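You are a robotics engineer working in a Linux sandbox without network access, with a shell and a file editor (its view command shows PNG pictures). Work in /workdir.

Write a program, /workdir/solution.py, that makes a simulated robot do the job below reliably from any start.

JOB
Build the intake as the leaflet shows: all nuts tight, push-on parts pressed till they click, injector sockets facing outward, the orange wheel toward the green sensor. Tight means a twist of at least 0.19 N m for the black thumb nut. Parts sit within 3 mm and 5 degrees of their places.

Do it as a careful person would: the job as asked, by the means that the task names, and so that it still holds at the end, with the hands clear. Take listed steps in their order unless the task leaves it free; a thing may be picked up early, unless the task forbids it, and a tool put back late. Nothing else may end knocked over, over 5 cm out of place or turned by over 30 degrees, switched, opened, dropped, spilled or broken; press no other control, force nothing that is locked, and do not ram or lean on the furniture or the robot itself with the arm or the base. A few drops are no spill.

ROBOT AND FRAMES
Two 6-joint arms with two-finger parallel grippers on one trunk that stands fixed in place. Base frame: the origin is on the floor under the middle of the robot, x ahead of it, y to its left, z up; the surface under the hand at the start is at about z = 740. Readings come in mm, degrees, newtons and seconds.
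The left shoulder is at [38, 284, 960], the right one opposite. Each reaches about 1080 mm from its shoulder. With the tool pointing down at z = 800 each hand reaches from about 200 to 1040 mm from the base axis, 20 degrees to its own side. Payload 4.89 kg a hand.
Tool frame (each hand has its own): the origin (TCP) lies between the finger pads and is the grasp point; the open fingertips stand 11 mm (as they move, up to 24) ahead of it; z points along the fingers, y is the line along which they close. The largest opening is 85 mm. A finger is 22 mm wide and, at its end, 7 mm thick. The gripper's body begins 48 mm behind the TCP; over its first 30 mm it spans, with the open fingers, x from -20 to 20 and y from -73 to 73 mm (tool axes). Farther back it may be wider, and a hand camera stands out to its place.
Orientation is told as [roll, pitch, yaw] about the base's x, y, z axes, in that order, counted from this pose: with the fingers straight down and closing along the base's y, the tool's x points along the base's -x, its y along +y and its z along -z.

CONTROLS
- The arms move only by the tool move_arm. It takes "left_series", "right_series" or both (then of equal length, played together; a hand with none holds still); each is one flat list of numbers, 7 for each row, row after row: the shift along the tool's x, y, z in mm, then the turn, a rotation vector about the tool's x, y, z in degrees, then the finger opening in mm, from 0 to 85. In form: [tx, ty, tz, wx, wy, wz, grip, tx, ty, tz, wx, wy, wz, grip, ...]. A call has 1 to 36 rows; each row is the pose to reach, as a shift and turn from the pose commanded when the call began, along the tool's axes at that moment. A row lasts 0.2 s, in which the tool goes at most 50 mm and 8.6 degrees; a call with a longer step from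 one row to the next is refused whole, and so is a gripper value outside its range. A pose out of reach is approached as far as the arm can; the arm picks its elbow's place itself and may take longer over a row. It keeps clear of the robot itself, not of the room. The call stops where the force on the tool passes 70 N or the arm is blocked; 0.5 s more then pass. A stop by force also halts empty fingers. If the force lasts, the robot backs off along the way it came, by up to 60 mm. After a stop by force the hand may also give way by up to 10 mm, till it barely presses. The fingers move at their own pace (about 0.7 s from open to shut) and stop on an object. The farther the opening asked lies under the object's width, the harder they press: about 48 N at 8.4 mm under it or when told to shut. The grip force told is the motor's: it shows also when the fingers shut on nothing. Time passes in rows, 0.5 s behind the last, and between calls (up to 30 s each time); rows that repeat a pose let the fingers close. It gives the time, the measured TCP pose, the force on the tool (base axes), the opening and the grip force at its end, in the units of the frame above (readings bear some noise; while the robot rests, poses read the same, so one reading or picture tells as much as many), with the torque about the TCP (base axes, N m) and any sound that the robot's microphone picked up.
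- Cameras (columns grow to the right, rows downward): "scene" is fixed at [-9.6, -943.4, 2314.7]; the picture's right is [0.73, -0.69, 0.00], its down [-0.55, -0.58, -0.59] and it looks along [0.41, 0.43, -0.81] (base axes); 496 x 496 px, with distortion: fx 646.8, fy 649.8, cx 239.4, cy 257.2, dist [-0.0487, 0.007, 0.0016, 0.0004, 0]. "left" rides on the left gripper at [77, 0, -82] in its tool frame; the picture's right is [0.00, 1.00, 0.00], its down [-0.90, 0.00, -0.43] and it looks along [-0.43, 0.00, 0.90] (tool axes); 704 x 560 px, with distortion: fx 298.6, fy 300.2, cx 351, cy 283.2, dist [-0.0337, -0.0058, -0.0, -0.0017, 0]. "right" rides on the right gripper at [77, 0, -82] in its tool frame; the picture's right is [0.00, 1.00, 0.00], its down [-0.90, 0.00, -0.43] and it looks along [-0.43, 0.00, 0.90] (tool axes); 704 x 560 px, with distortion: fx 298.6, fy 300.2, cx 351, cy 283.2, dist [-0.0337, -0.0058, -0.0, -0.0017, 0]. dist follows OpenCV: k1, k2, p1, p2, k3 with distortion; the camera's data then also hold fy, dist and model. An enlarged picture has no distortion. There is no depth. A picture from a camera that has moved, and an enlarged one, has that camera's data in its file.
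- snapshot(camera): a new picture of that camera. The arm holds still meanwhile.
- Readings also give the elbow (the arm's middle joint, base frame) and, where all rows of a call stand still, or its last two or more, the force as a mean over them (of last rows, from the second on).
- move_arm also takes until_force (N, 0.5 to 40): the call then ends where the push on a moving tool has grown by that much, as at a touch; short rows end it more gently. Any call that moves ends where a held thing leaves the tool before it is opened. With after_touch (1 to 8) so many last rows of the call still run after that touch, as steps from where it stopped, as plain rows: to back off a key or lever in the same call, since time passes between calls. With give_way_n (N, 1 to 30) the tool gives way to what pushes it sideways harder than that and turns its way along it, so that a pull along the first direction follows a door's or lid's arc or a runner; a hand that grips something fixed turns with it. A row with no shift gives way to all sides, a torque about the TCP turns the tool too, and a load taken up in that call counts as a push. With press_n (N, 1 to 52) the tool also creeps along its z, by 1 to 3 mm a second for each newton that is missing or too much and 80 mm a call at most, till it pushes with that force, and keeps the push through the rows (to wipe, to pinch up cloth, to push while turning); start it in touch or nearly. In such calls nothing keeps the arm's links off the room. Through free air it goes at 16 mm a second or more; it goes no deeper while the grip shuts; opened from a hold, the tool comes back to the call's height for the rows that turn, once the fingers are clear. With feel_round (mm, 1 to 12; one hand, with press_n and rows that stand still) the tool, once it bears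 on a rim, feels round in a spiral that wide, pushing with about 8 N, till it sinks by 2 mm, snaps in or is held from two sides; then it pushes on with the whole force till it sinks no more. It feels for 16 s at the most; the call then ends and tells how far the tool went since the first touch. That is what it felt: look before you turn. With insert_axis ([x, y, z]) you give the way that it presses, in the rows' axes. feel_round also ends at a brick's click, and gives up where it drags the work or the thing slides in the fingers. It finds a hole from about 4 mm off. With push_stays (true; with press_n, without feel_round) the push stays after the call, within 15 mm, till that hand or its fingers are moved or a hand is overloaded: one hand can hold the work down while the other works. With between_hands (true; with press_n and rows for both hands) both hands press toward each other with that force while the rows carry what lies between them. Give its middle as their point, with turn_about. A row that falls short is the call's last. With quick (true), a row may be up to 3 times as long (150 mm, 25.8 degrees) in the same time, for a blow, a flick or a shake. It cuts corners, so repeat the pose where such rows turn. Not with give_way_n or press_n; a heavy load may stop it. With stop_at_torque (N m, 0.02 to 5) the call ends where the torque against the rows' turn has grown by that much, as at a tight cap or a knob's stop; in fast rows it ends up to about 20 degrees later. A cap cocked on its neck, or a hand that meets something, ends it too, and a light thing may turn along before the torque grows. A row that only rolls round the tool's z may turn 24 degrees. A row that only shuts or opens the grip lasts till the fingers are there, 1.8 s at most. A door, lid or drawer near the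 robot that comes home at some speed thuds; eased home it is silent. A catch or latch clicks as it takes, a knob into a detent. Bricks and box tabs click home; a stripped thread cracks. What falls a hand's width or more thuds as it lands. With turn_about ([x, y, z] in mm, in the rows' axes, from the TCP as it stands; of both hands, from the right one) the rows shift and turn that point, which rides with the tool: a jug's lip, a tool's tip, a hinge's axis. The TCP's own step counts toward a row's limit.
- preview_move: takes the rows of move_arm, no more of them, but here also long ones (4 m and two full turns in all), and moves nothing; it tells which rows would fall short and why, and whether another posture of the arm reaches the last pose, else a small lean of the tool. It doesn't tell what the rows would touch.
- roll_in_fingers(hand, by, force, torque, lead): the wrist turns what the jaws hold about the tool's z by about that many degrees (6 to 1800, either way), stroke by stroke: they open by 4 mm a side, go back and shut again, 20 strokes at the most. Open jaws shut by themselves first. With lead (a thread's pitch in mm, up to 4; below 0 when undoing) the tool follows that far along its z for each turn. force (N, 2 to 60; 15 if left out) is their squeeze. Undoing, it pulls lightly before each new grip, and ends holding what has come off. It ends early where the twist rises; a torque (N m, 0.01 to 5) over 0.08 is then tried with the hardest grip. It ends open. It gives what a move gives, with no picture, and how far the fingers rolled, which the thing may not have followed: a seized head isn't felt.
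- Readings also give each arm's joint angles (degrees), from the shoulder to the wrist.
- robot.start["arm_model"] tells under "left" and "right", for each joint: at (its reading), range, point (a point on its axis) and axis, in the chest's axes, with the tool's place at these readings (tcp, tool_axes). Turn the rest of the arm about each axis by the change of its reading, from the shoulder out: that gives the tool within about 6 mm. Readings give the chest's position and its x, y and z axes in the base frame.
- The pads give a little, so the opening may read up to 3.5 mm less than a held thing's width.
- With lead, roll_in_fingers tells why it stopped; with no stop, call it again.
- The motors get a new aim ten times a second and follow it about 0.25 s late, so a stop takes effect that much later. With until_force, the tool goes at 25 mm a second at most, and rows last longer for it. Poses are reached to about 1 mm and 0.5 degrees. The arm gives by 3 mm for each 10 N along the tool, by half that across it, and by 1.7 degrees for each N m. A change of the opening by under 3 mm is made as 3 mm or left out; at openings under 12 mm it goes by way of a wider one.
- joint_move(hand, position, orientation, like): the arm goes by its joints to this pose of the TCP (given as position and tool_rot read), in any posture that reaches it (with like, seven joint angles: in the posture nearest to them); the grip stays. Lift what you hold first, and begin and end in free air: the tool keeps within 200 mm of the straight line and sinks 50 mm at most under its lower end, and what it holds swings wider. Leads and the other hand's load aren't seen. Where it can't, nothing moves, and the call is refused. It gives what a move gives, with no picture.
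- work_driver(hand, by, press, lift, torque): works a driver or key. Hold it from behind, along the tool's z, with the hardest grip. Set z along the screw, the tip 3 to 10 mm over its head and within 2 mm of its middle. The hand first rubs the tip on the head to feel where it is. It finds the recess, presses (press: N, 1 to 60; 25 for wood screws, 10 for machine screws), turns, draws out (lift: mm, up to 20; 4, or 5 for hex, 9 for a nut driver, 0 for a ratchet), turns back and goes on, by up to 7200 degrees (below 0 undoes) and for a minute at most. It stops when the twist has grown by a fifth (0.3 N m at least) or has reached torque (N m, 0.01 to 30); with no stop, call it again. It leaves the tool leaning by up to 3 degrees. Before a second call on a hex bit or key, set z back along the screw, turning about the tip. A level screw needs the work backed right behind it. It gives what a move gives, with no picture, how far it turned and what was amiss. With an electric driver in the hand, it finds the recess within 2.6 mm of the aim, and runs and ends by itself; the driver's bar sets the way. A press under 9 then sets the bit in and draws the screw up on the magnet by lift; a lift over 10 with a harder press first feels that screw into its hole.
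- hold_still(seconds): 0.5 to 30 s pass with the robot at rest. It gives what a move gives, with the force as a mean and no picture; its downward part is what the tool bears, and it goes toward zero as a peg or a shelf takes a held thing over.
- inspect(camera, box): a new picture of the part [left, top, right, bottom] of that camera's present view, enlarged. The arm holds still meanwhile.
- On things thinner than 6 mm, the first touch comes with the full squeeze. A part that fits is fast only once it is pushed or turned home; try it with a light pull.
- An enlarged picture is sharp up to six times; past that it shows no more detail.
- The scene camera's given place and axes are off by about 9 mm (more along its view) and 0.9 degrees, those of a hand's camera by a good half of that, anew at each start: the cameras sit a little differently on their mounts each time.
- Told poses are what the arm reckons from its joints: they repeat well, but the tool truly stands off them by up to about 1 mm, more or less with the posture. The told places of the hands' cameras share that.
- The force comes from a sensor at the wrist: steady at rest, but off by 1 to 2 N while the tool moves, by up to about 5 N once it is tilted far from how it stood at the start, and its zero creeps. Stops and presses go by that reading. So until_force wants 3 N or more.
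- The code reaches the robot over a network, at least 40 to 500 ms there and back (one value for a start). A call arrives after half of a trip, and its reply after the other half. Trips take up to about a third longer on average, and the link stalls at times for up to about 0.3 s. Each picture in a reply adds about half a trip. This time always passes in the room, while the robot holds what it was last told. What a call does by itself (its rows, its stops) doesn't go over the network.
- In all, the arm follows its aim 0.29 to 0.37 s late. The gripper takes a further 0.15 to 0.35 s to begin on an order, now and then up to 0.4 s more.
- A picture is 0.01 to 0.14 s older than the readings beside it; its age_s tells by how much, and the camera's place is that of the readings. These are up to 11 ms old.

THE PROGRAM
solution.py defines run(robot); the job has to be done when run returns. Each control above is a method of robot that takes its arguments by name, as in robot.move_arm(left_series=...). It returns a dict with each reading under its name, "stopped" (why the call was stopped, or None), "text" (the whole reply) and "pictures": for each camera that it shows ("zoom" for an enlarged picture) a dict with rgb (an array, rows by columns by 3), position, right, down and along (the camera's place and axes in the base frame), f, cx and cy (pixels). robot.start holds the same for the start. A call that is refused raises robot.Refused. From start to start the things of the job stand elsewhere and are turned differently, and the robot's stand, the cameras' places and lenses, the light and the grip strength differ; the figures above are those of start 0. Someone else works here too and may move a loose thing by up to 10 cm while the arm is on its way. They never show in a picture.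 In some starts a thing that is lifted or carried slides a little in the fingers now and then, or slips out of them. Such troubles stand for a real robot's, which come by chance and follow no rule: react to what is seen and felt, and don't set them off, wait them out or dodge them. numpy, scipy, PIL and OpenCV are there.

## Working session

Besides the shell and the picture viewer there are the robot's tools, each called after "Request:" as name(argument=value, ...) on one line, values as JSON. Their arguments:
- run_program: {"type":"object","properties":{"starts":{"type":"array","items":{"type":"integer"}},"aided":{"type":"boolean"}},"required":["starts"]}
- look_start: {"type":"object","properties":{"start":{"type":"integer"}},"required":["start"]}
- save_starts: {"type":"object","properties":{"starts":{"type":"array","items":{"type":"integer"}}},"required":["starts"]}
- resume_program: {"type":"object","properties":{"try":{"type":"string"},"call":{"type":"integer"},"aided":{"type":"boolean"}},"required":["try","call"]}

Start 0 reads:
clock: 0.0
left_position: [619.0, 195.4, 1022.5]
left_tool_rot: [0.0, 0.0, 0.0]
left_contact_force: [0.0, 0.0, 0.0]
left_moment: [0.0, 0.0, 0.0]
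left_gripper_width: 85.0
left_grip_force: 0.1
left_joint angles: [9.0, 15.0, 0.0, 90.7, 105.7, 90.0, 9.1]
left_elbow: [167.0, 395.9, 1370.9]
right_position: [607.3, -344.7, 1062.0]
right_tool_rot: [0.0, 0.0, 0.0]
right_contact_force: [0.0, 0.0, 0.0]
right_moment: [0.0, 0.0, 0.0]
right_gripper_width: 85.0
right_grip_force: 0.1
right_joint angles: [-6.2, 7.0, 0.0, 94.4, 101.4, 90.0, -6.2]
right_elbow: [111.9, -419.1, 1382.1]
chest position: [-0.1, 0.1, 960.0]
chest axes: [[1.0, 0.0, 0.0], [0.0, 1.0, 0.0], [0.0, 0.0, 1.0]]
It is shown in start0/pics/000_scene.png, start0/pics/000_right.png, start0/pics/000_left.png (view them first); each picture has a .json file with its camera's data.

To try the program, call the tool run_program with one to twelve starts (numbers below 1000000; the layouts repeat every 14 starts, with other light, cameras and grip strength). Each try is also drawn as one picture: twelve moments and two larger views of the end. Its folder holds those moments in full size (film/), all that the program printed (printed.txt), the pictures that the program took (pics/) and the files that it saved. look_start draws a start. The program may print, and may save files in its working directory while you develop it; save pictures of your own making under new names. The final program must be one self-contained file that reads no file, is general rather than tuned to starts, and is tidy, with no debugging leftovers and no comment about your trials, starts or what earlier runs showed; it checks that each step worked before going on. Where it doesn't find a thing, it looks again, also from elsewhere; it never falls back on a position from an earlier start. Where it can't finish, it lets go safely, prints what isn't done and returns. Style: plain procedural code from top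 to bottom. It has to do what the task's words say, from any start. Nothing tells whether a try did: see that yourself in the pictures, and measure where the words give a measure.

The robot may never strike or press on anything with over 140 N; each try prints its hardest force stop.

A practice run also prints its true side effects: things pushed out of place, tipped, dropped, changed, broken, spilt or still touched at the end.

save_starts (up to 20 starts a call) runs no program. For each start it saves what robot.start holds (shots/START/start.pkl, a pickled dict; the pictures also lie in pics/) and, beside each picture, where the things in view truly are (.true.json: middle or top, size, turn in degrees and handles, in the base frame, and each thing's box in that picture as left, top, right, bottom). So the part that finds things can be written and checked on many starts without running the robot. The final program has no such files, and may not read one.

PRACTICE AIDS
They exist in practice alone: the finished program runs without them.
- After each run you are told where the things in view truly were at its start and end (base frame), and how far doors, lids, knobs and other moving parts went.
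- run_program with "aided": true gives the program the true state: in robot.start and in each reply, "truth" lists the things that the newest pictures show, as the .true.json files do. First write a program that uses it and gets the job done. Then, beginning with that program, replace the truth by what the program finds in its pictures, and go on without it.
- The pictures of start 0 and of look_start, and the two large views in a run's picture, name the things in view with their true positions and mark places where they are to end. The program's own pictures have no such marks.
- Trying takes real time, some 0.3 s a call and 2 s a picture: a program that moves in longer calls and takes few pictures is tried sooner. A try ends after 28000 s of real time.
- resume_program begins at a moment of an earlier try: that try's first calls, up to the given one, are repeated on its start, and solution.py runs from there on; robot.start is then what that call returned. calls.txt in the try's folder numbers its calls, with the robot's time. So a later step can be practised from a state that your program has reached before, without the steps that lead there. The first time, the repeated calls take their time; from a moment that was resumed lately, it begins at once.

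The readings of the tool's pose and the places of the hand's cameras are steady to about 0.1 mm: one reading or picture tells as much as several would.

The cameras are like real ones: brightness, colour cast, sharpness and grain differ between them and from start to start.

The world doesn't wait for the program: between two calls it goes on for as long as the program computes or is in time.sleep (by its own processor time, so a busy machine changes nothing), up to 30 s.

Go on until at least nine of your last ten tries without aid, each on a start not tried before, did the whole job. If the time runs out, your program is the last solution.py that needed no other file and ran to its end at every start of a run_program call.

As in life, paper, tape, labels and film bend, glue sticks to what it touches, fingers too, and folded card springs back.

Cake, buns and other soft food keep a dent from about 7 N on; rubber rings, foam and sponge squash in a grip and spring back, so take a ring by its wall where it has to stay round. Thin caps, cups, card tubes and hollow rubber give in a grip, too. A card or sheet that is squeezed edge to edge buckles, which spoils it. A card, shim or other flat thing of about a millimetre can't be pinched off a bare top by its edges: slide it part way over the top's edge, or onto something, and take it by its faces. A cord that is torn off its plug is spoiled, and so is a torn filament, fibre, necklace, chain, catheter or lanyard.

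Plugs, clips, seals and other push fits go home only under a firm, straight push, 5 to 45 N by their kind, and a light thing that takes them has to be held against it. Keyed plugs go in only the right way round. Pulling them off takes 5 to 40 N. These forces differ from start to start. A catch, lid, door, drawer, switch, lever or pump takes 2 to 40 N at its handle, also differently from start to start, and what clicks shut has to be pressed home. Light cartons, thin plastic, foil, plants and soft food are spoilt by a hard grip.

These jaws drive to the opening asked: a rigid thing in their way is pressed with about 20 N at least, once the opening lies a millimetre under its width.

```bash
cd /workdir && ls -laR . | head -50 && cat start0/pics/*.json; nproc; free -g
```

```text
.:
total 16
drwxr-xr-x  4 agent agent 4096 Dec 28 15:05 .
drwxr-xr-x 22 root  root  4096 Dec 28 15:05 ..
drwxr-xr-x  2 agent agent 4096 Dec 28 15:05 pics
drwxr-xr-x  3 agent agent 4096 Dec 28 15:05 start0

./pics:
total 8
drwxr-xr-x 2 agent agent 4096 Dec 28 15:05 .
drwxr-xr-x 4 agent agent 4096 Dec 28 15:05 ..

./start0:
total 12
drwxr-xr-x 3 agent agent 4096 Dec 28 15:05 .
drwxr-xr-x 4 agent agent 4096 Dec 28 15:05 ..
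drwxr-xr-x 2 agent agent 4096 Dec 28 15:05 pics

./start0/pics:
total 1472
drwxr-xr-x 2 agent agent   4096 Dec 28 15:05 .
drwxr-xr-x 3 agent agent   4096 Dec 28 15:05 ..
-rw-r--r-- 1 agent agent    271 Jan  1  1970 000_left.json
-rw-r--r-- 1 agent agent 537824 Jan  1  1970 000_left.png
-rw-r--r-- 1 agent agent    273 Jan  1  1970 000_right.json
-rw-r--r-- 1 agent agent 558153 Jan  1  1970 000_right.png
-rw-r--r-- 1 agent agent    272 Jan  1  1970 000_scene.json
-rw-r--r-- 1 agent agent 384698 Jan  1  1970 000_scene.png
{"position": [542.3, 195.2, 1104.4], "right": [-0.0009, 1.0, 0.0012], "down": [0.9015, 0.0003, 0.4326], "along": [0.4326, 0.0015, -0.9015], "f": 298.6, "cx": 351.0, "cy": 283.2, "fy": 300.2, "dist": [-0.0337, -0.0058, -0.0, -0.0017, 0], "model": "radial", "age_s": 0.111}{"position": [530.8, -344.4, 1143.9], "right": [-0.0002, 1.0, 0.0007], "down": [0.9019, -0.0002, 0.4318], "along": [0.4318, 0.0008, -0.9019], "f": 298.6, "cx": 351.0, "cy": 283.2, "fy": 300.2, "dist": [-0.0337, -0.0058, -0.0, -0.0017, 0], "model": "radial", "age_s": 0.118}{"position": [-9.6, -943.4, 2314.7], "right": [0.726, -0.6876, 0.0], "down": [-0.5537, -0.5846, -0.5931], "along": [0.4078, 0.4306, -0.8052], "f": 646.8, "cx": 239.4, "cy": 257.2, "fy": 649.8, "dist": [-0.0487, 0.007, 0.0016, 0.0004, 0], "model": "radial", "age_s": 0.118}2
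               total        used        free      shared  buff/cache   available
Mem:               3           0           3           0           0           3
Swap:              0           0           0
```

View /workdir/start0/pics/000_scene.png

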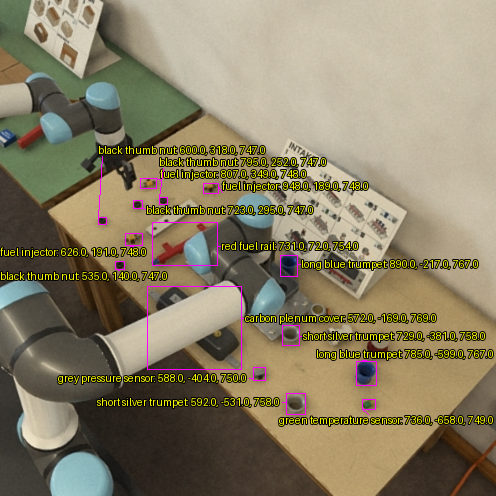

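View /workdir/start0/pics/000_right.png

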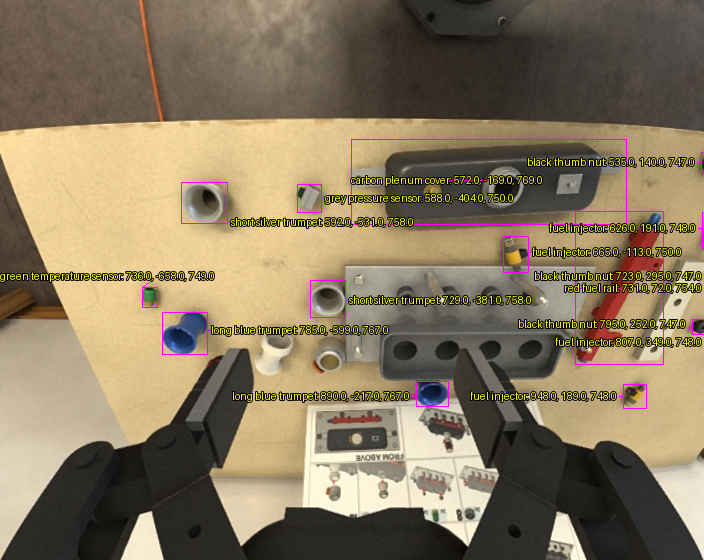

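View /workdir/start0/pics/000_left.png

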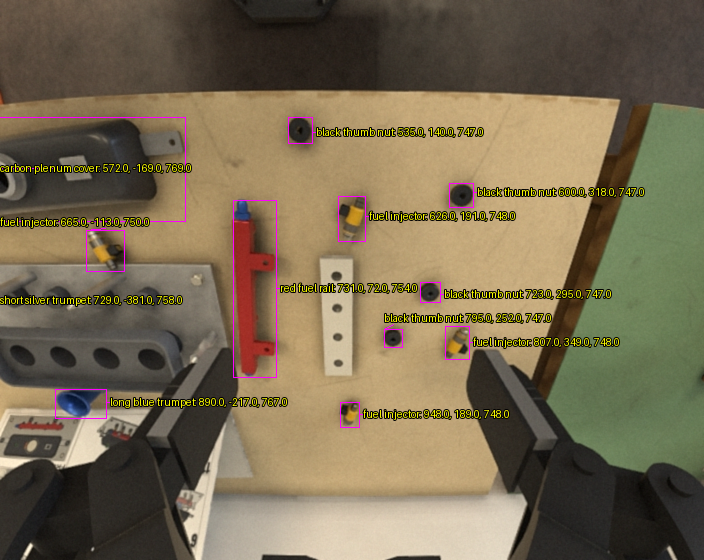

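Request:
save_starts(starts=[0,1,2,3,4,5,6,7,8,9,10,11,12,13])

```text
shots/0: start.pkl, pics/000_scene.true.json, pics/000_right.true.json, pics/000_left.true.json
shots/1: start.pkl, pics/000_scene.true.json, pics/000_right.true.json, pics/000_left.true.json
shots/2: start.pkl, pics/000_scene.true.json, pics/000_right.true.json, pics/000_left.true.json
shots/3: start.pkl, pics/000_scene.true.json, pics/000_right.true.json, pics/000_left.true.json
shots/4: start.pkl, pics/000_scene.true.json, pics/000_right.true.json, pics/000_left.true.json
shots/5: start.pkl, pics/000_scene.true.json, pics/000_right.true.json, pics/000_left.true.json
shots/6: start.pkl, pics/000_scene.true.json, pics/000_right.true.json, pics/000_left.true.json
shots/7: start.pkl, pics/000_scene.true.json, pics/000_right.true.json, pics/000_left.true.json
shots/8: start.pkl, pics/000_scene.true.json, pics/000_right.true.json, pics/000_left.true.json
shots/9: start.pkl, pics/000_scene.true.json, pics/000_right.true.json, pics/000_left.true.json
shots/10: start.pkl, pics/000_scene.true.json, pics/000_right.true.json, pics/000_left.true.json
shots/11: start.pkl, pics/000_scene.true.json, pics/000_right.true.json, pics/000_left.true.json
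shots/12: start.pkl, pics/000_scene.true.json, pics/000_right.true.json, pics/000_left.true.json
shots/13: start.pkl, pics/000_scene.true.json, pics/000_right.true.json, pics/000_left.true.json
```

```bash
cd /workdir && ls -R shots | head -40; python3 -c "import cv2, scipy, numpy; print(cv2.__version__, scipy.__version__, numpy.__version__)"; pip list 2>/dev/null | head -50
```

```text
shots:
0
1
10
11
12
13
2
3
4
5
6
7
8
9

shots/0:
pics
start.pkl

shots/0/pics:
000_left.json
000_left.png
000_left.true.json
000_right.json
000_right.png
000_right.true.json
000_scene.json
000_scene.png
000_scene.true.json

shots/1:
pics
start.pkl

shots/1/pics:
000_left.json
000_left.png
000_left.true.json
000_right.json
4.12.0 1.16.1 2.3.5
```

```bash
cd /workdir && cat shots/0/pics/000_right.true.json; echo; cat shots/0/pics/000_left.true.json; echo; cat shots/0/pics/000_scene.true.json; python3 -c "
import pickle
s=pickle.load(open('shots/0/start.pkl','rb'))
for k,v in s.items():
    if k=='pictures':
        for c,p in v.items(): print(c,{a:(b if a!='rgb' else b.shape) for a,b in p.items()})
    else: print(k,v)
"
```

```text
{"time_s": 0.0, "things": [{"name": "red fuel rail", "centre": [731.0, 72.0, 754.0], "size": [250.0, 48.0, 27.0], "yaw": 174.0, "tilt": 0, "foot_top_z": [740.0, 767.0], "box": [575, 211, 663, 364]}, {"name": "carbon plenum cover", "centre": [572.0, -169.0, 769.0], "size": [356.0, 88.0, 58.0], "yaw": -86.0, "tilt": 0, "foot_top_z": [740.0, 798.0], "box": [351, 139, 626, 224]}, {"name": "short silver trumpet", "centre": [592.0, -531.0, 758.0], "size": [50.0, 50.0, 36.0], "yaw": -136.0, "tilt": 0, "foot_top_z": [740.0, 776.0], "box": [181, 182, 227, 223]}, {"name": "long blue trumpet", "centre": [890.0, -217.0, 767.0], "size": [50.0, 50.0, 54.0], "yaw": 80.0, "tilt":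 0, "foot_top_z": [740.0, 794.0], "box": [416, 381, 448, 406]}, {"name": "long blue trumpet", "centre": [785.0, -599.0, 767.0], "size": [50.0, 50.0, 54.0], "yaw": 171.0, "tilt": 0, "foot_top_z": [740.0, 794.0], "box": [162, 312, 207, 354]}, {"name": "short silver trumpet", "centre": [729.0, -381.0, 758.0], "size": [50.0, 50.0, 36.0], "yaw": 158.0, "tilt": 0, "foot_top_z": [740.0, 776.0], "box": [310, 280, 345, 317]}, {"name": "fuel injector", "centre": [807.0, 349.0, 748.0], "size": [17.0, 28.0, 52.0], "yaw": 69.0, "tilt": 90, "foot_top_z": [738.0, 758.0], "box": [725, 316, 751, 343]}, {"name": "fuel injector", "centre": [626.0, 191.0, 748.0], "size": [17.0, 28.0, 52.0], "yaw": -109.0, "tilt": 90, "foot_top_z": [738.0, 758.0], "box": [702, 212, 733, 248]}, {"name": "fuel injector", "centre": [948.0, 189.0, 748.0], "size": [17.0, 28.0, 52.0], "yaw": -108.0, "tilt": 90, "foot_top_z": [738.0, 758.0], "box": [623, 384, 646, 408]}, {"name": "fuel injector", "centre": [665.0, -113.0, 750.0], "size": [17.0, 28.0, 52.0], "yaw": 148.0, "tilt": 80, "foot_top_z": [733.0, 766.0], "box": [503, 236, 528, 272]}, {"name": "black thumb nut", "centre": [535.0, 140.0, 747.0], "size": [23.0, 22.0, 15.0], "yaw": -81.0, "tilt": 0, "foot_top_z": [740.0, 755.0], "box": [701, 152, 725, 174]}, {"name": "black thumb nut", "centre": [723.0, 295.0, 747.0], "size": [23.0, 22.0, 15.0], "yaw": -29.0, "tilt": 0, "foot_top_z": [740.0, 755.0], "box": [731, 280, 749, 296]}, {"name": "black thumb nut", "centre": [795.0, 252.0, 747.0], "size": [23.0, 22.0, 15.0], "yaw": 17.0, "tilt": 0, "foot_top_z": [740.0, 755.0], "box": [692, 319, 709, 334]}, {"name": "black thumb nut", "centre": [600.0, 318.0, 747.0], "size": [23.0, 22.0, 15.0], "yaw": -80.0, "tilt": 0, "foot_top_z": [740.0, 755.0]}, {"name": "grey pressure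 sensor", "centre": [588.0, -404.0, 750.0], "size": [28.0, 20.0, 25.0], "yaw": -29.0, "tilt": 90, "foot_top_z": [740.0, 760.0], "box": [297, 184, 321, 212]}, {"name": "green temperature sensor", "centre": [736.0, -658.0, 749.0], "size": [19.0, 19.0, 26.0], "yaw": 163.0, "tilt": 94, "foot_top_z": [739.0, 760.0], "box": [142, 287, 157, 307]}]}
{"time_s": 0.0, "things": [{"name": "red fuel rail", "centre": [731.0, 72.0, 754.0], "size": [250.0, 48.0, 27.0], "yaw": 174.0, "tilt": 0, "foot_top_z": [740.0, 767.0], "box": [233, 200, 276, 377]}, {"name": "carbon plenum cover", "centre": [572.0, -169.0, 769.0], "size": [356.0, 88.0, 58.0], "yaw": -86.0, "tilt": 0, "foot_top_z": [740.0, 798.0], "box": [-76, 117, 185, 221]}, {"name": "short silver trumpet", "centre": [592.0, -531.0, 758.0], "size": [50.0, 50.0, 36.0], "yaw": -136.0, "tilt": 0, "foot_top_z": [740.0, 776.0]}, {"name": "long blue trumpet", "centre": [890.0, -217.0, 767.0], "size": [50.0, 50.0, 54.0], "yaw": 80.0, "tilt": 0, "foot_top_z": [740.0, 794.0], "box": [55, 389, 106, 418]}, {"name": "long blue trumpet", "centre": [785.0, -599.0, 767.0], "size": [50.0, 50.0, 54.0], "yaw": 171.0, "tilt": 0, "foot_top_z": [740.0, 794.0]}, {"name": "short silver trumpet", "centre": [729.0, -381.0, 758.0], "size": [50.0, 50.0, 36.0], "yaw": 158.0, "tilt": 0, "foot_top_z": [740.0, 776.0], "box": [-77, 279, -28, 317]}, {"name": "fuel injector", "centre": [807.0, 349.0, 748.0], "size": [17.0, 28.0, 52.0], "yaw": 69.0, "tilt": 90, "foot_top_z": [738.0, 758.0], "box": [445, 326, 469, 359]}, {"name": "fuel injector", "centre": [626.0, 191.0, 748.0], "size": [17.0, 28.0, 52.0], "yaw": -109.0, "tilt": 90, "foot_top_z": [738.0, 758.0], "box": [338, 196, 365, 241]}, {"name": "fuel injector", "centre": [948.0, 189.0, 748.0], "size": [17.0, 28.0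, 52.0], "yaw": -108.0, "tilt": 90, "foot_top_z": [738.0, 758.0], "box": [340, 402, 359, 427]}, {"name": "fuel injector", "centre": [665.0, -113.0, 750.0], "size": [17.0, 28.0, 52.0], "yaw": 148.0, "tilt": 80, "foot_top_z": [733.0, 766.0], "box": [86, 230, 124, 271]}, {"name": "black thumb nut", "centre": [535.0, 140.0, 747.0], "size": [23.0, 22.0, 15.0], "yaw": -81.0, "tilt": 0, "foot_top_z": [740.0, 755.0], "box": [288, 117, 312, 143]}, {"name": "black thumb nut", "centre": [723.0, 295.0, 747.0], "size": [23.0, 22.0, 15.0], "yaw": -29.0, "tilt": 0, "foot_top_z": [740.0, 755.0], "box": [420, 282, 440, 302]}, {"name": "black thumb nut", "centre": [795.0, 252.0, 747.0], "size": [23.0, 22.0, 15.0], "yaw": 17.0, "tilt": 0, "foot_top_z": [740.0, 755.0], "box": [384, 329, 402, 347]}, {"name": "black thumb nut", "centre": [600.0, 318.0, 747.0], "size": [23.0, 22.0, 15.0], "yaw": -80.0, "tilt": 0, "foot_top_z": [740.0, 755.0], "box": [449, 183, 473, 207]}, {"name": "grey pressure sensor", "centre": [588.0, -404.0, 750.0], "size": [28.0, 20.0, 25.0], "yaw": -29.0, "tilt": 90, "foot_top_z": [740.0, 760.0]}, {"name": "green temperature sensor", "centre": [736.0, -658.0, 749.0], "size": [19.0, 19.0, 26.0], "yaw": 163.0, "tilt": 94, "foot_top_z": [739.0, 760.0]}]}
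{"time_s": 0.0, "things": [{"name": "red fuel rail", "centre": [731.0, 72.0, 754.0], "size": [250.0, 48.0, 27.0], "yaw": 174.0, "tilt": 0, "foot_top_z": [740.0, 767.0], "box": [152, 222, 217, 265]}, {"name": "carbon plenum cover", "centre": [572.0, -169.0, 769.0], "size": [356.0, 88.0, 58.0], "yaw": -86.0, "tilt": 0, "foot_top_z": [740.0, 798.0], "box": [147, 286, 241, 369]}, {"name": "short silver trumpet", "centre": [592.0, -531.0, 758.0], "size": [50.0, 50.0, 36.0], "yaw": -136.0, "tilt": 0, "foot_top_z": [740.0, 776.0], "box": [286, 393, 305, 414]}, {"name": "long blue trumpet", "centre": [890.0, -217.0, 767.0], "size": [50.0, 50.0, 54.0], "yaw": 80.0, "tilt": 0, "foot_top_z": [740.0, 794.0], "box": [280, 255, 297, 276]}, {"name": "long blue trumpet", "centre": [785.0, -599.0, 767.0], "size": [50.0, 50.0, 54.0], "yaw": 171.0, "tilt": 0, "foot_top_z": [740.0, 794.0], "box": [356, 361, 376, 385]}, {"name": "short silver trumpet", "centre": [729.0, -381.0, 758.0], "size": [50.0, 50.0, 36.0], "yaw": 158.0, "tilt": 0, "foot_top_z": [740.0, 776.0], "box": [282, 325, 299, 345]}, {"name": "fuel injector", "centre": [807.0, 349.0, 748.0], "size": [17.0, 28.0, 52.0], "yaw": 69.0, "tilt": 90, "foot_top_z": [738.0, 758.0], "box": [140, 178, 156, 188]}, {"name": "fuel injector", "centre": [626.0, 191.0, 748.0], "size": [17.0, 28.0, 52.0], "yaw": -109.0, "tilt": 90, "foot_top_z": [738.0, 758.0], "box": [125, 233, 142, 245]}, {"name": "fuel injector", "centre": [948.0, 189.0, 748.0], "size": [17.0, 28.0, 52.0], "yaw": -108.0, "tilt": 90, "foot_top_z": [738.0, 758.0], "box": [203, 183, 218, 193]}, {"name": "fuel injector", "centre": [665.0, -113.0, 750.0], "size": [17.0, 28.0, 52.0], "yaw": 148.0, "tilt": 80, "foot_top_z": [733.0, 766.0]}, {"name": "black thumb nut", "centre": [535.0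, 140.0, 747.0], "size": [23.0, 22.0, 15.0], "yaw": -81.0, "tilt": 0, "foot_top_z": [740.0, 755.0], "box": [115, 261, 124, 269]}, {"name": "black thumb nut", "centre": [723.0, 295.0, 747.0], "size": [23.0, 22.0, 15.0], "yaw": -29.0, "tilt": 0, "foot_top_z": [740.0, 755.0], "box": [133, 200, 142, 208]}, {"name": "black thumb nut", "centre": [795.0, 252.0, 747.0], "size": [23.0, 22.0, 15.0], "yaw": 17.0, "tilt": 0, "foot_top_z": [740.0, 755.0], "box": [159, 197, 167, 204]}, {"name": "black thumb nut", "centre": [600.0, 318.0, 747.0], "size": [23.0, 22.0, 15.0], "yaw": -80.0, "tilt": 0, "foot_top_z": [740.0, 755.0], "box": [98, 217, 106, 224]}, {"name": "grey pressure sensor", "centre": [588.0, -404.0, 750.0], "size": [28.0, 20.0, 25.0], "yaw": -29.0, "tilt": 90, "foot_top_z": [740.0, 760.0], "box": [253, 367, 265, 380]}, {"name": "green temperature sensor", "centre": [736.0, -658.0, 749.0], "size": [19.0, 19.0, 26.0], "yaw": 163.0, "tilt": 94, "foot_top_z": [739.0, 760.0], "box": [362, 399, 375, 409]}]}stopped None
text clock: 0.0
left_position: [619.0, 195.4, 1022.5]
left_tool_rot: [0.0, 0.0, 0.0]
left_contact_force: [0.0, 0.0, 0.0]
left_moment: [0.0, 0.0, 0.0]
left_gripper_width: 85.0
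left_grip_force: 0.1
left_joint angles: [9.0, 15.0, 0.0, 90.7, 105.7, 90.0, 9.1]
left_elbow: [167.0, 395.9, 1370.9]
right_position: [607.3, -344.7, 1062.0]
right_tool_rot: [0.0, 0.0, 0.0]
right_contact_force: [0.0, 0.0, 0.0]
right_moment: [0.0, 0.0, 0.0]
right_gripper_width: 85.0
right_grip_force: 0.1
right_joint angles: [-6.2, 7.0, 0.0, 94.4, 101.4, 90.0, -6.2]
right_elbow: [111.9, -419.1, 1382.1]
chest position: [-0.1, 0.1, 960.0]
chest axes: [[1.0, 0.0, 0.0], [0.0, 1.0, 0.0], [0.0, 0.0, 1.0]]
clock 0.0
left_position [619.0, 195.4, 1022.5]
left_tool_rot [0.0, 0.0, 0.0]
left_contact_force [0.0, 0.0, 0.0]
left_moment [0.0, 0.0, 0.0]
left_gripper_width 85.0
left_grip_force 0.1
left_joint angles [9.0, 15.0, 0.0, 90.7, 105.7, 90.0, 9.1]
left_elbow [167.0, 395.9, 1370.9]
right_position [607.3, -344.7, 1062.0]
right_tool_rot [0.0, 0.0, 0.0]
right_contact_force [0.0, 0.0, 0.0]
right_moment [0.0, 0.0, 0.0]
right_gripper_width 85.0
right_grip_force 0.1
right_joint angles [-6.2, 7.0, 0.0, 94.4, 101.4, 90.0, -6.2]
right_elbow [111.9, -419.1, 1382.1]
chest position [-0.1, 0.1, 960.0]
chest axes [[1.0, 0.0, 0.0], [0.0, 1.0, 0.0], [0.0, 0.0, 1.0]]
scene {'position': array([  -9.6, -943.4, 2314.7]), 'right': array([ 0.726 , -0.6876,  0.    ]), 'down': array([-0.5537, -0.5846, -0.5931]), 'along': array([ 0.4078,  0.4306, -0.8052]), 'f': 646.8, 'cx': 239.4, 'cy': 257.2, 'fy': 649.8, 'dist': array([-0.0487,  0.007 ,  0.0016,  0.0004,  0.    ]), 'model': 'radial', 'age_s': 0.118, 'rgb': (496, 496, 3)}
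right {'position': array([ 530.8, -344.4, 1143.9]), 'right': array([-2.e-04,  1.e+00,  7.e-04]), 'down': array([ 9.019e-01, -2.000e-04,  4.318e-01]), 'along': array([ 4.318e-01,  8.000e-04, -9.019e-01]), 'f': 298.6, 'cx': 351.0, 'cy': 283.2, 'fy': 300.2, 'dist': array([-0.0337, -0.0058, -0.    , -0.0017,  0.    ]), 'model': 'radial', 'age_s': 0.118, 'rgb': (560, 704, 3)}
left {'position': array([ 542.3,  195.2, 1104.4]), 'right': array([-9.0e-04,  1.0e+00,  1.2e-03]), 'down': array([9.015e-01, 3.000e-04, 4.326e-01]), 'along': array([ 0.4326,  0.0015, -0.9015]), 'f': 298.6, 'cx': 351.0, 'cy': 283.2, 'fy': 300.2, 'dist': array([-0.0337, -0.0058, -0.    , -0.0017,  0.    ]), 'model': 'radial', 'age_s': 0.111, 'rgb': (560, 704, 3)}
arm_model {'left': {'at': [9.05, 14.99, 0.0, 90.68, 105.69, 90.01, 9.05], 'range': [[-170.0, 170.0], [-95.0, 112.0], [0.0, 0.0], [2.0, 164.0], [-66.0, 273.0], [-170.0, 170.0], [-175.0, 175.0]], 'point': [[60.0, 420.0, 0.0], [38.3, 283.7, 0.0], [38.3, 283.7, 0.0], [167.5, 395.8, 410.5], [540.2, 336.5, 304.6], [520.2, 211.0, 304.6], [619.0, 195.3, 204.6]], 'axis': [[0.0, 0.0, -1.0], [0.1572, 0.9876, 0.0], [0.0, 0.0, 0.0], [0.1572, 0.9876, 0.0], [-0.1572, -0.9876, 0.0], [0.9876, -0.1572, 0.0003], [-0.0003, -0.0001, 1.0]], 'slides': [False, False, False, False, False, False, False], 'tcp': [619.1, 195.3, 62.6], 'tool_axes': [[-1.0, -0.0001, -0.0003], [-0.0001, 1.0, 0.0001], [0.0003, 0.0001, -1.0]]}, 'right': {'at': [-6.19, 7.02, 0.0, 94.43, 101.41, 90.02, -6.18], 'range': [[-170.0, 170.0], [-95.0, 112.0], [0.0, 0.0], [2.0, 164.0], [-66.0, 273.0], [-170.0, 170.0], [-175.0, 175.0]], 'point': [[60.0, -420.0, 0.0], [74.9, -282.8, 0.0], [74.9, -282.8, 0.0], [112.4, -418.6, 421.8], [494.4, -460.1, 344.0], [508.1, -333.8, 344.0], [607.4, -344.7, 243.9]], 'axis':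 [[0.0, 0.0, 1.0], [0.1079, 0.9942, 0.0], [0.0, 0.0, 0.0], [0.1079, 0.9942, 0.0], [-0.1079, -0.9942, 0.0], [-0.9942, 0.1079, 0.0007], [-0.0008, -0.0003, -1.0]], 'slides': [False, False, False, False, False, False, False], 'tcp': [607.3, -344.7, 101.8], 'tool_axes': [[-1.0, 0.0002, 0.0008], [0.0002, 1.0, -0.0003], [-0.0008, -0.0003, -1.0]]}}
```

```bash
cd /workdir && mkdir -p v && cat > mont.py <<'E'
import pickle,numpy as np,cv2
ims=[]
for i in range(14):
    s=pickle.load(open(f'shots/{i}/start.pkl','rb'))
    im=s['pictures']['scene']['rgb'].copy()
    cv2.putText(im,str(i),(5,30),0,1,(255,0,0),2)
    ims.append(im)
    print(i,s['left_position'],s['right_position'],s['left_tool_rot'],s['right_tool_rot'],s['chest position'],s['pictures']['scene']['position'],s['pictures']['left']['f'],s['pictures']['right']['f'], im.shape)
ims+= [ims[0]*0]*2
M=np.vstack([np.hstack(ims[r*4:r*4+4]) for r in range(4)])
cv2.imwrite('v/scenes.png',M[:,:,::-1])
E
python3 mont.py
cat > solution.py <<'E'
import numpy as np
def run(robot):
    r=robot.inspect(camera='scene', box=[265,130,415,300])
    print(r['text'])
    r=robot.joint_move(hand='right', position=[780,-190,1000], orientation=[0,-50,0])
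    print(r['text'])
    r=robot.snapshot(camera='right')
    print(r['text'], r.keys())
    r=robot.inspect(camera='right', box=[176,100,528,380])
    print({k:(v if k!='rgb' else v.shape) for k,v in r['pictures']['zoom'].items()})
    r=robot.move_arm(right_series=[0,0,-10,0,0,0,85])
    print(r['text'], r.keys(), r['pictures'].keys())
E
```

```text
0 [619.0, 195.4, 1022.5] [607.3, -344.7, 1062.0] [0.0, 0.0, 0.0] [0.0, 0.0, 0.0] [-0.1, 0.1, 960.0] [  -9.6 -943.4 2314.7] 298.6 298.6 (496, 496, 3)
1 [620.8, 98.7, 1026.2] [534.5, -386.0, 1032.1] [0.0, 0.0, 0.0] [-0.1, 0.0, 0.0] [-0.1, 0.1, 960.2] [ 368.9 -504.1 2191.9] 298.6 298.6 (496, 496, 3)
2 [532.8, 172.1, 1066.2] [621.4, -386.8, 1069.0] [0.0, 0.0, 0.0] [-0.1, 0.0, 0.0] [-0.1, 0.1, 959.9] [ 375.6 -474.1 2272.9] 298.6 298.6 (496, 496, 3)
3 [583.9, 200.1, 1034.1] [638.9, -336.6, 1017.5] [0.0, 0.0, 0.0] [0.0, -0.1, 0.0] [0.0, -0.1, 959.9] [ 307.4  220.2 2232.7] 298.6 298.6 (496, 496, 3)
4 [551.7, 250.7, 1097.1] [636.3, -305.0, 1085.2] [0.0, 0.0, 0.0] [0.0, 0.0, 0.0] [-0.0, -0.1, 960.0] [ 423.9  145.9 1947.6] 298.6 298.6 (496, 496, 3)
5 [599.8, 233.5, 1053.7] [522.3, -202.0, 1075.4] [0.0, 0.0, 0.1] [0.1, 0.1, 0.1] [0.1, -0.1, 960.0] [ 400.  -116.1 1906.7] 298.6 298.6 (496, 496, 3)
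6 [575.0, 186.1, 1053.6] [529.6, -271.6, 1028.8] [0.0, 0.0, 0.0] [0.0, 0.0, 0.0] [-0.0, -0.1, 960.1] [ 519.3 -177.1 1926.4] 298.6 298.6 (496, 496, 3)
7 [661.0, 331.2, 1045.1] [659.0, -276.7, 1087.7] [0.0, 0.0, 0.0] [0.0, -0.1, 0.0] [0.0, 0.0, 959.7] [-137.5 1034.1 1378.4] 298.6 298.6 (496, 496, 3)
8 [689.3, 222.2, 1022.1] [588.0, -247.6, 1018.3] [0.0, 0.0, 0.0] [0.0, 0.0, 0.0] [-0.1, -0.1, 960.1] [ 264.2 -347.6 2218.8] 298.6 298.6 (496, 496, 3)
9 [581.5, 250.1, 1118.3] [537.0, -159.0, 1115.2] [0.0, 0.0, 0.0] [0.2, -0.1, -0.2] [-0.0, -0.1, 959.9] [ 360.8 -200.6 2296.3] 298.6 298.6 (496, 496, 3)
10 [597.1, 317.7, 1033.3] [532.2, -175.0, 1118.0] [0.0, 0.0, 0.1] [0.1, 0.0, 0.0] [0.0, 0.1, 960.0] [ 447.5 -709.6 1471.2] 298.6 298.6 (496, 496, 3)
11 [640.7, 275.1, 1102.7] [537.3, -158.0, 1096.0] [0.0, 0.1, 0.0] [0.1, 0.0, 0.0] [-0.1, 0.1, 959.9] [ -61.7 1103.1 1260.3] 298.6 298.6 (496, 496, 3)
12 [616.4, 180.3, 1073.6] [585.3, -320.3, 1057.2] [0.1, -0.1, 0.2] [0.0, 0.0, 0.0] [0.3, 0.2, 959.9] [ 275.9   72.3 2237.4] 298.6 298.6 (496, 496, 3)
13 [552.0, 94.9, 1095.1] [525.4, -276.1, 1063.9] [0.0, 0.0, 0.0] [0.0, 0.0, 0.0] [-0.0, -0.1, 960.0] [ 543.8   36.6 1909.4] 298.6 298.6 (496, 496, 3)
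```

View /workdir/v/scenes.png

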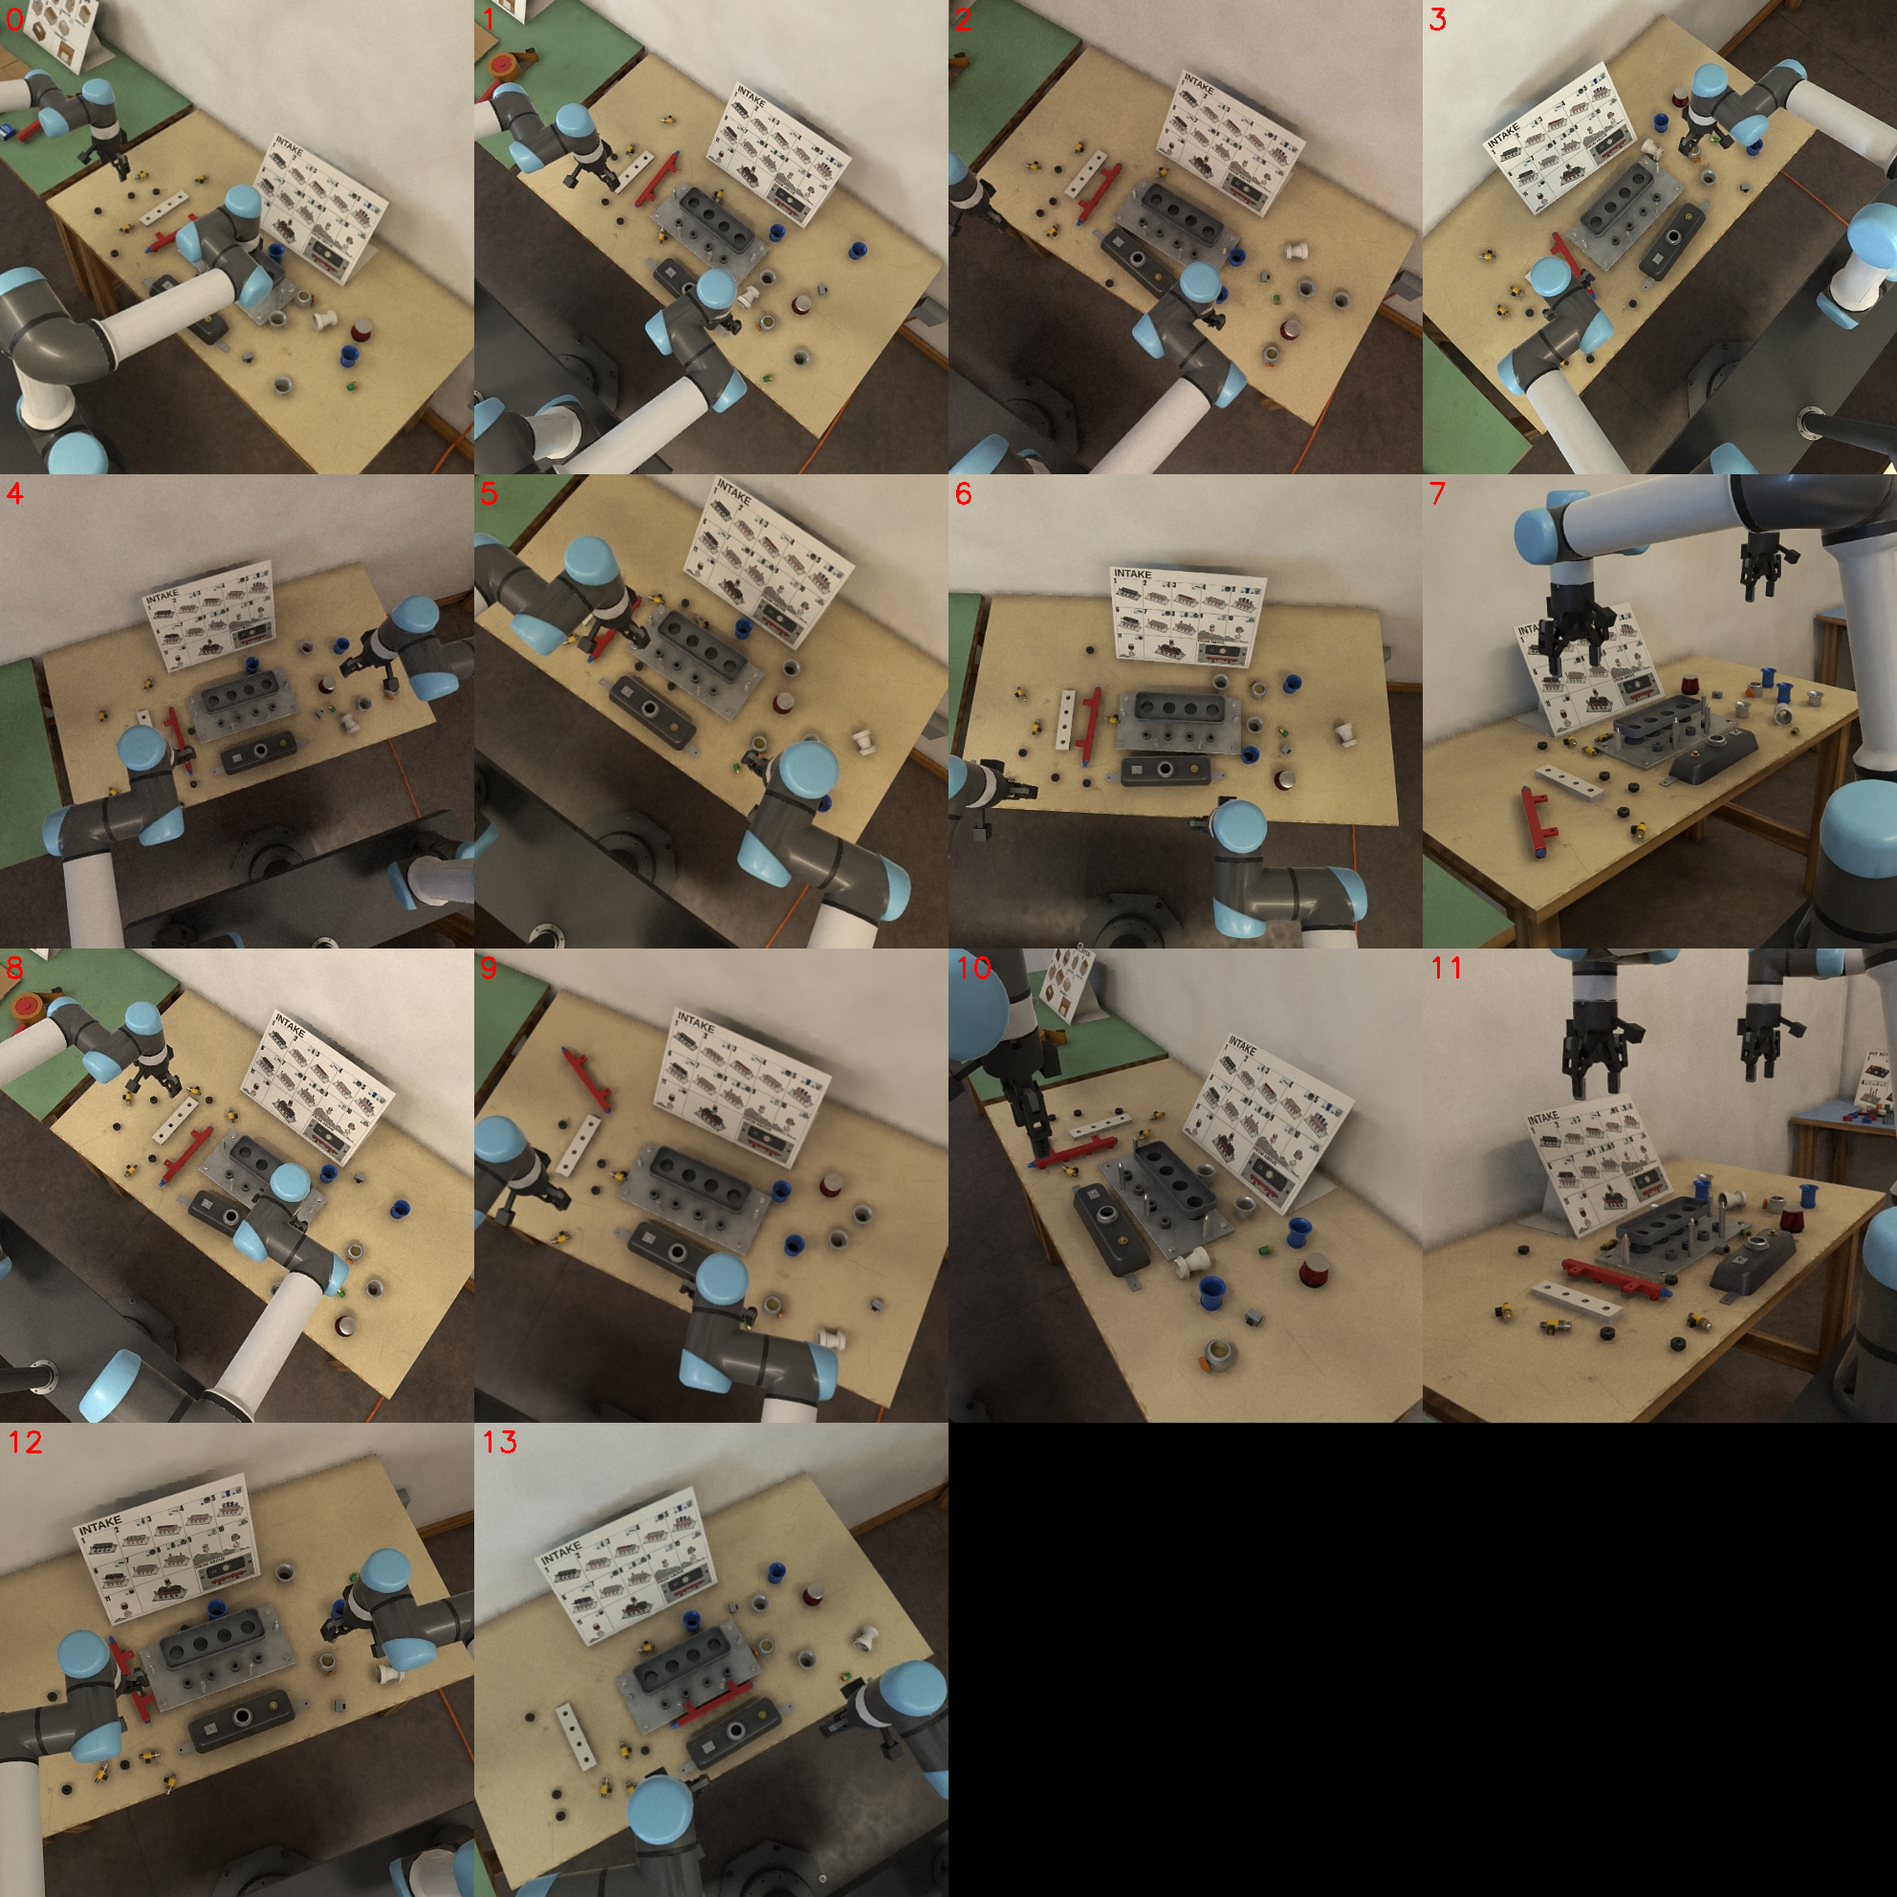

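Request:
run_program(starts=[0], aided=true)

```text
start 0: the program ran to its end; ended at 4 s after 5 calls; force stops 0; side effects: none; picture: runs/002_start0/film.png
truly, at the start (base frame, mm): red fuel rail middle [731.0, 72.0, 754.0], turned 174.0 degrees; carbon plenum cover middle [572.0, -169.0, 769.0], turned -86.0 degrees; short silver trumpet middle [592.0, -531.0, 758.0], turned -136.0 degrees; long blue trumpet middle [890.0, -217.0, 767.0], turned 80.0 degrees; long blue trumpet middle [785.0, -599.0, 767.0], turned 171.0 degrees; short silver trumpet middle [729.0, -381.0, 758.0], turned 158.0 degrees; fuel injector middle [807.0, 349.0, 748.0], turned 69.0 degrees; fuel injector middle [626.0, 191.0, 748.0], turned -109.0 degrees; fuel injector middle [948.0, 189.0, 748.0], turned -108.0 degrees; fuel injector middle [665.0, -113.0, 750.0], turned 148.0 degrees; black thumb nut middle [535.0, 140.0, 747.0], turned -81.0 degrees; black thumb nut middle [723.0, 295.0, 747.0], turned -29.0 degrees; black thumb nut middle [795.0, 252.0, 747.0], turned 17.0 degrees; black thumb nut middle [600.0, 318.0, 747.0], turned -80.0 degrees; grey pressure sensor middle [588.0, -404.0, 750.0], turned -29.0 degrees; green temperature sensor middle [736.0, -658.0, 749.0], turned 163.0 degrees
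truly, at the end (base frame, mm): red fuel rail middle [731.0, 72.0, 754.0], turned 174.0 degrees; carbon plenum cover middle [572.0, -169.0, 769.0], turned -86.0 degrees; short silver trumpet middle [592.0, -531.0, 758.0], turned -136.0 degrees; long blue trumpet middle [890.0, -217.0, 767.0], turned 80.0 degrees; long blue trumpet middle [785.0, -599.0, 767.0], turned 171.0 degrees; short silver trumpet middle [729.0, -381.0, 758.0], turned 158.0 degrees; fuel injector middle [807.0, 349.0, 748.0], turned 69.0 degrees; fuel injector middle [626.0, 191.0, 748.0], turned -109.0 degrees; fuel injector middle [948.0, 189.0, 748.0], turned -108.0 degrees; fuel injector middle [665.0, -113.0, 750.0], turned 148.0 degrees; black thumb nut middle [535.0, 140.0, 747.0], turned -81.0 degrees; black thumb nut middle [723.0, 295.0, 747.0], turned -29.0 degrees; black thumb nut middle [795.0, 252.0, 747.0], turned 17.0 degrees; black thumb nut middle [600.0, 318.0, 747.0], turned -80.0 degrees; grey pressure sensor middle [588.0, -404.0, 750.0], turned -29.0 degrees; green temperature sensor middle [736.0, -658.0, 749.0], turned 163.0 degrees
2.92 times; it has an f, cx and cy of its own
clock: 2.5
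left_position: [618.9, 195.5, 1022.6]
left_tool_rot: [0.0, 0.0, 0.0]
left_contact_force: [0.1, 0.2, 0.1]
left_moment: [-0.02, 0.01, 0.0]
left_gripper_width: 85.0
left_grip_force: 0.0
left_joint angles: [9.0, 15.0, 0.0, 90.7, 105.7, 90.0, 9.1]
left_elbow: [167.0, 395.9, 1370.9]
right_position: [779.8, -189.8, 999.6]
right_tool_rot: [-0.3, -50.0, 0.2]
right_contact_force: [1.4, -2.4, 0.5]
right_moment: [0.22, 0.18, 0.27]
right_gripper_width: 85.0
right_grip_force: 0.0
right_joint angles: [10.0, 28.6, 0.0, 101.9, 180.0, 97.8, 6.4]
right_elbow: [258.9, -377.8, 1333.1]
chest position: [-0.2, 0.1, 960.0]
chest axes: [[1.0, 0.0001, 0.0001], [-0.0001, 1.0, 0.0], [-0.0001, 0.0, 1.0]]
taken dict_keys(['stopped', 'text', 'taken', 'truth', 'pictures'])
{'position': array([ 668.7, -189.5,  993.5]), 'right': array([5.e-04, 1.e+00, 5.e-04]), 'down': array([ 2.469e-01, -6.000e-04,  9.690e-01]), 'along': array([ 9.690e-01, -4.000e-04, -2.469e-01]), 'f': 579.7, 'cx': 348.2, 'cy': 368.8, 'age_s': 0.101, 'rgb': (563, 704, 3)}
clock: 3.7
left_position: [619.0, 195.5, 1022.5]
left_tool_rot: [0.0, 0.0, 0.0]
left_contact_force: [0.1, -0.3, 0.0]
left_moment: [0.04, 0.01, 0.0]
left_gripper_width: 85.0
left_grip_force: 0.1
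left_joint angles: [9.0, 15.0, 0.0, 90.7, 105.7, 90.0, 9.0]
left_elbow: [167.9, 396.3, 1371.1]
right_position: [772.2, -190.1, 1005.8]
right_tool_rot: [0.0, -50.1, -0.1]
right_contact_force: [1.7, -2.3, -0.2]
right_moment: [0.22, 0.14, 0.26]
right_gripper_width: 85.0
right_grip_force: 0.0
right_joint angles: [10.1, 27.3, 0.0, 103.0, 179.9, 97.8, 6.6]
right_elbow: [250.1, -378.9, 1338.1]
right joints allow a turn about the tool's z of: [160.0, -180.0]
chest position: [-0.1, 0.1, 960.0]
chest axes: [[1.0, 0.0, 0.0001], [0.0, 1.0, 0.0], [-0.0001, 0.0, 1.0]] dict_keys(['stopped', 'text', 'clock', 'left_position', 'left_tool_rot', 'left_contact_force', 'left_moment', 'left_gripper_width', 'left_grip_force', 'left_joint angles', 'left_elbow', 'right_position', 'right_tool_rot', 'right_contact_force', 'right_moment', 'right_gripper_width', 'right_grip_force', 'right_joint angles', 'right_elbow', "right joints allow a turn about the tool's z of", 'chest position', 'chest axes', 'truth', 'pictures']) dict_keys([])
```

```bash
cd /workdir && ls runs/002_start0 runs/002_start0/pics; cat runs/002_start0/calls.txt
```

```text
runs/002_start0:
calls.txt
film
film.png
pics
printed.txt
solution.py

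runs/002_start0/pics:
000_left.json
000_left.png
000_right.json
000_right.png
000_scene.json
000_scene.png
001_zoom.json
001_zoom.png
003_right.json
003_right.png
004_zoom.json
004_zoom.png
1 0.1 s inspect
2 2.5 s joint_move
3 2.6 s snapshot
4 2.8 s inspect
5 3.7 s move_arm
```

View /workdir/runs/002_start0/pics/003_right.png

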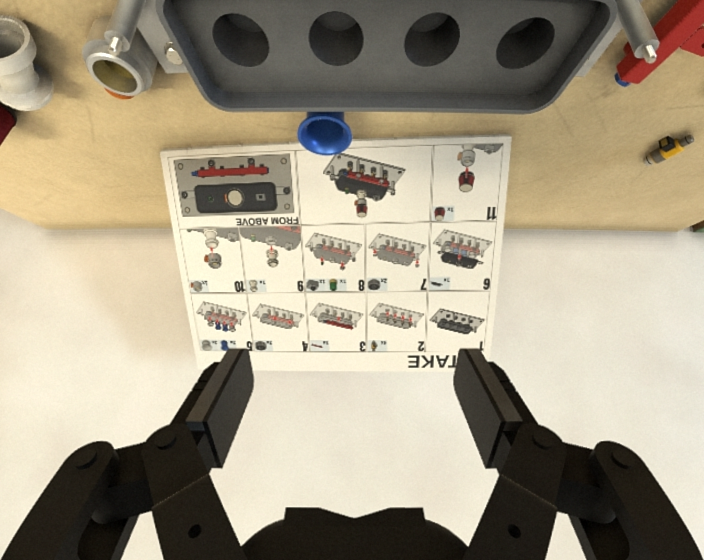

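View /workdir/runs/002_start0/pics/004_zoom.png

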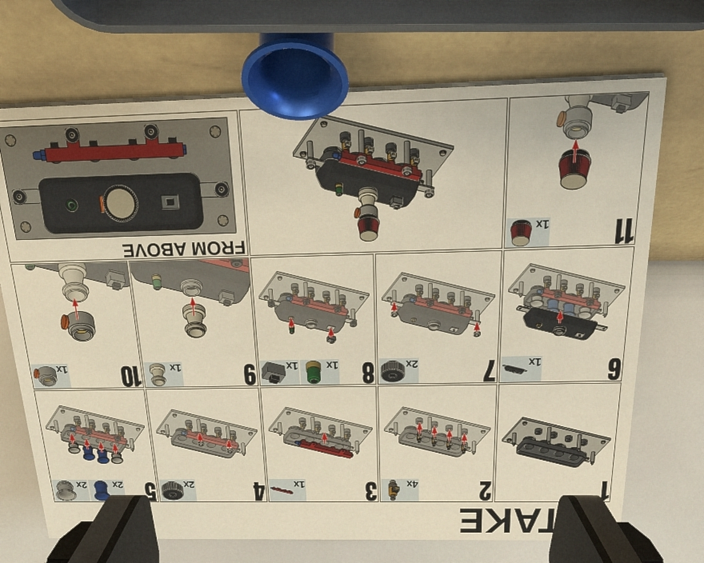

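```bash
cd /workdir && cat > solution.py <<'E'
import numpy as np
def run(robot):
    r=robot.joint_move(hand='right', position=[780,-190,1000], orientation=[0,-50,0])
    for (x,y) in [(457,320),(396,320),(337,320),(278,320),(220,320),(462,255),(397,255),(335,255),(273,255),(212,255),(466,182),(365,183)]:
        robot.inspect(camera='right', box=[x-45,y-40,x+45,y+40])
    robot.inspect(camera='right', box=[170,140,300,230])
    r=robot.joint_move(hand='right', position=[900,-190,960], orientation=[0,-40,0])
    r=robot.snapshot(camera='right')
E
```

```text
(no output)
```

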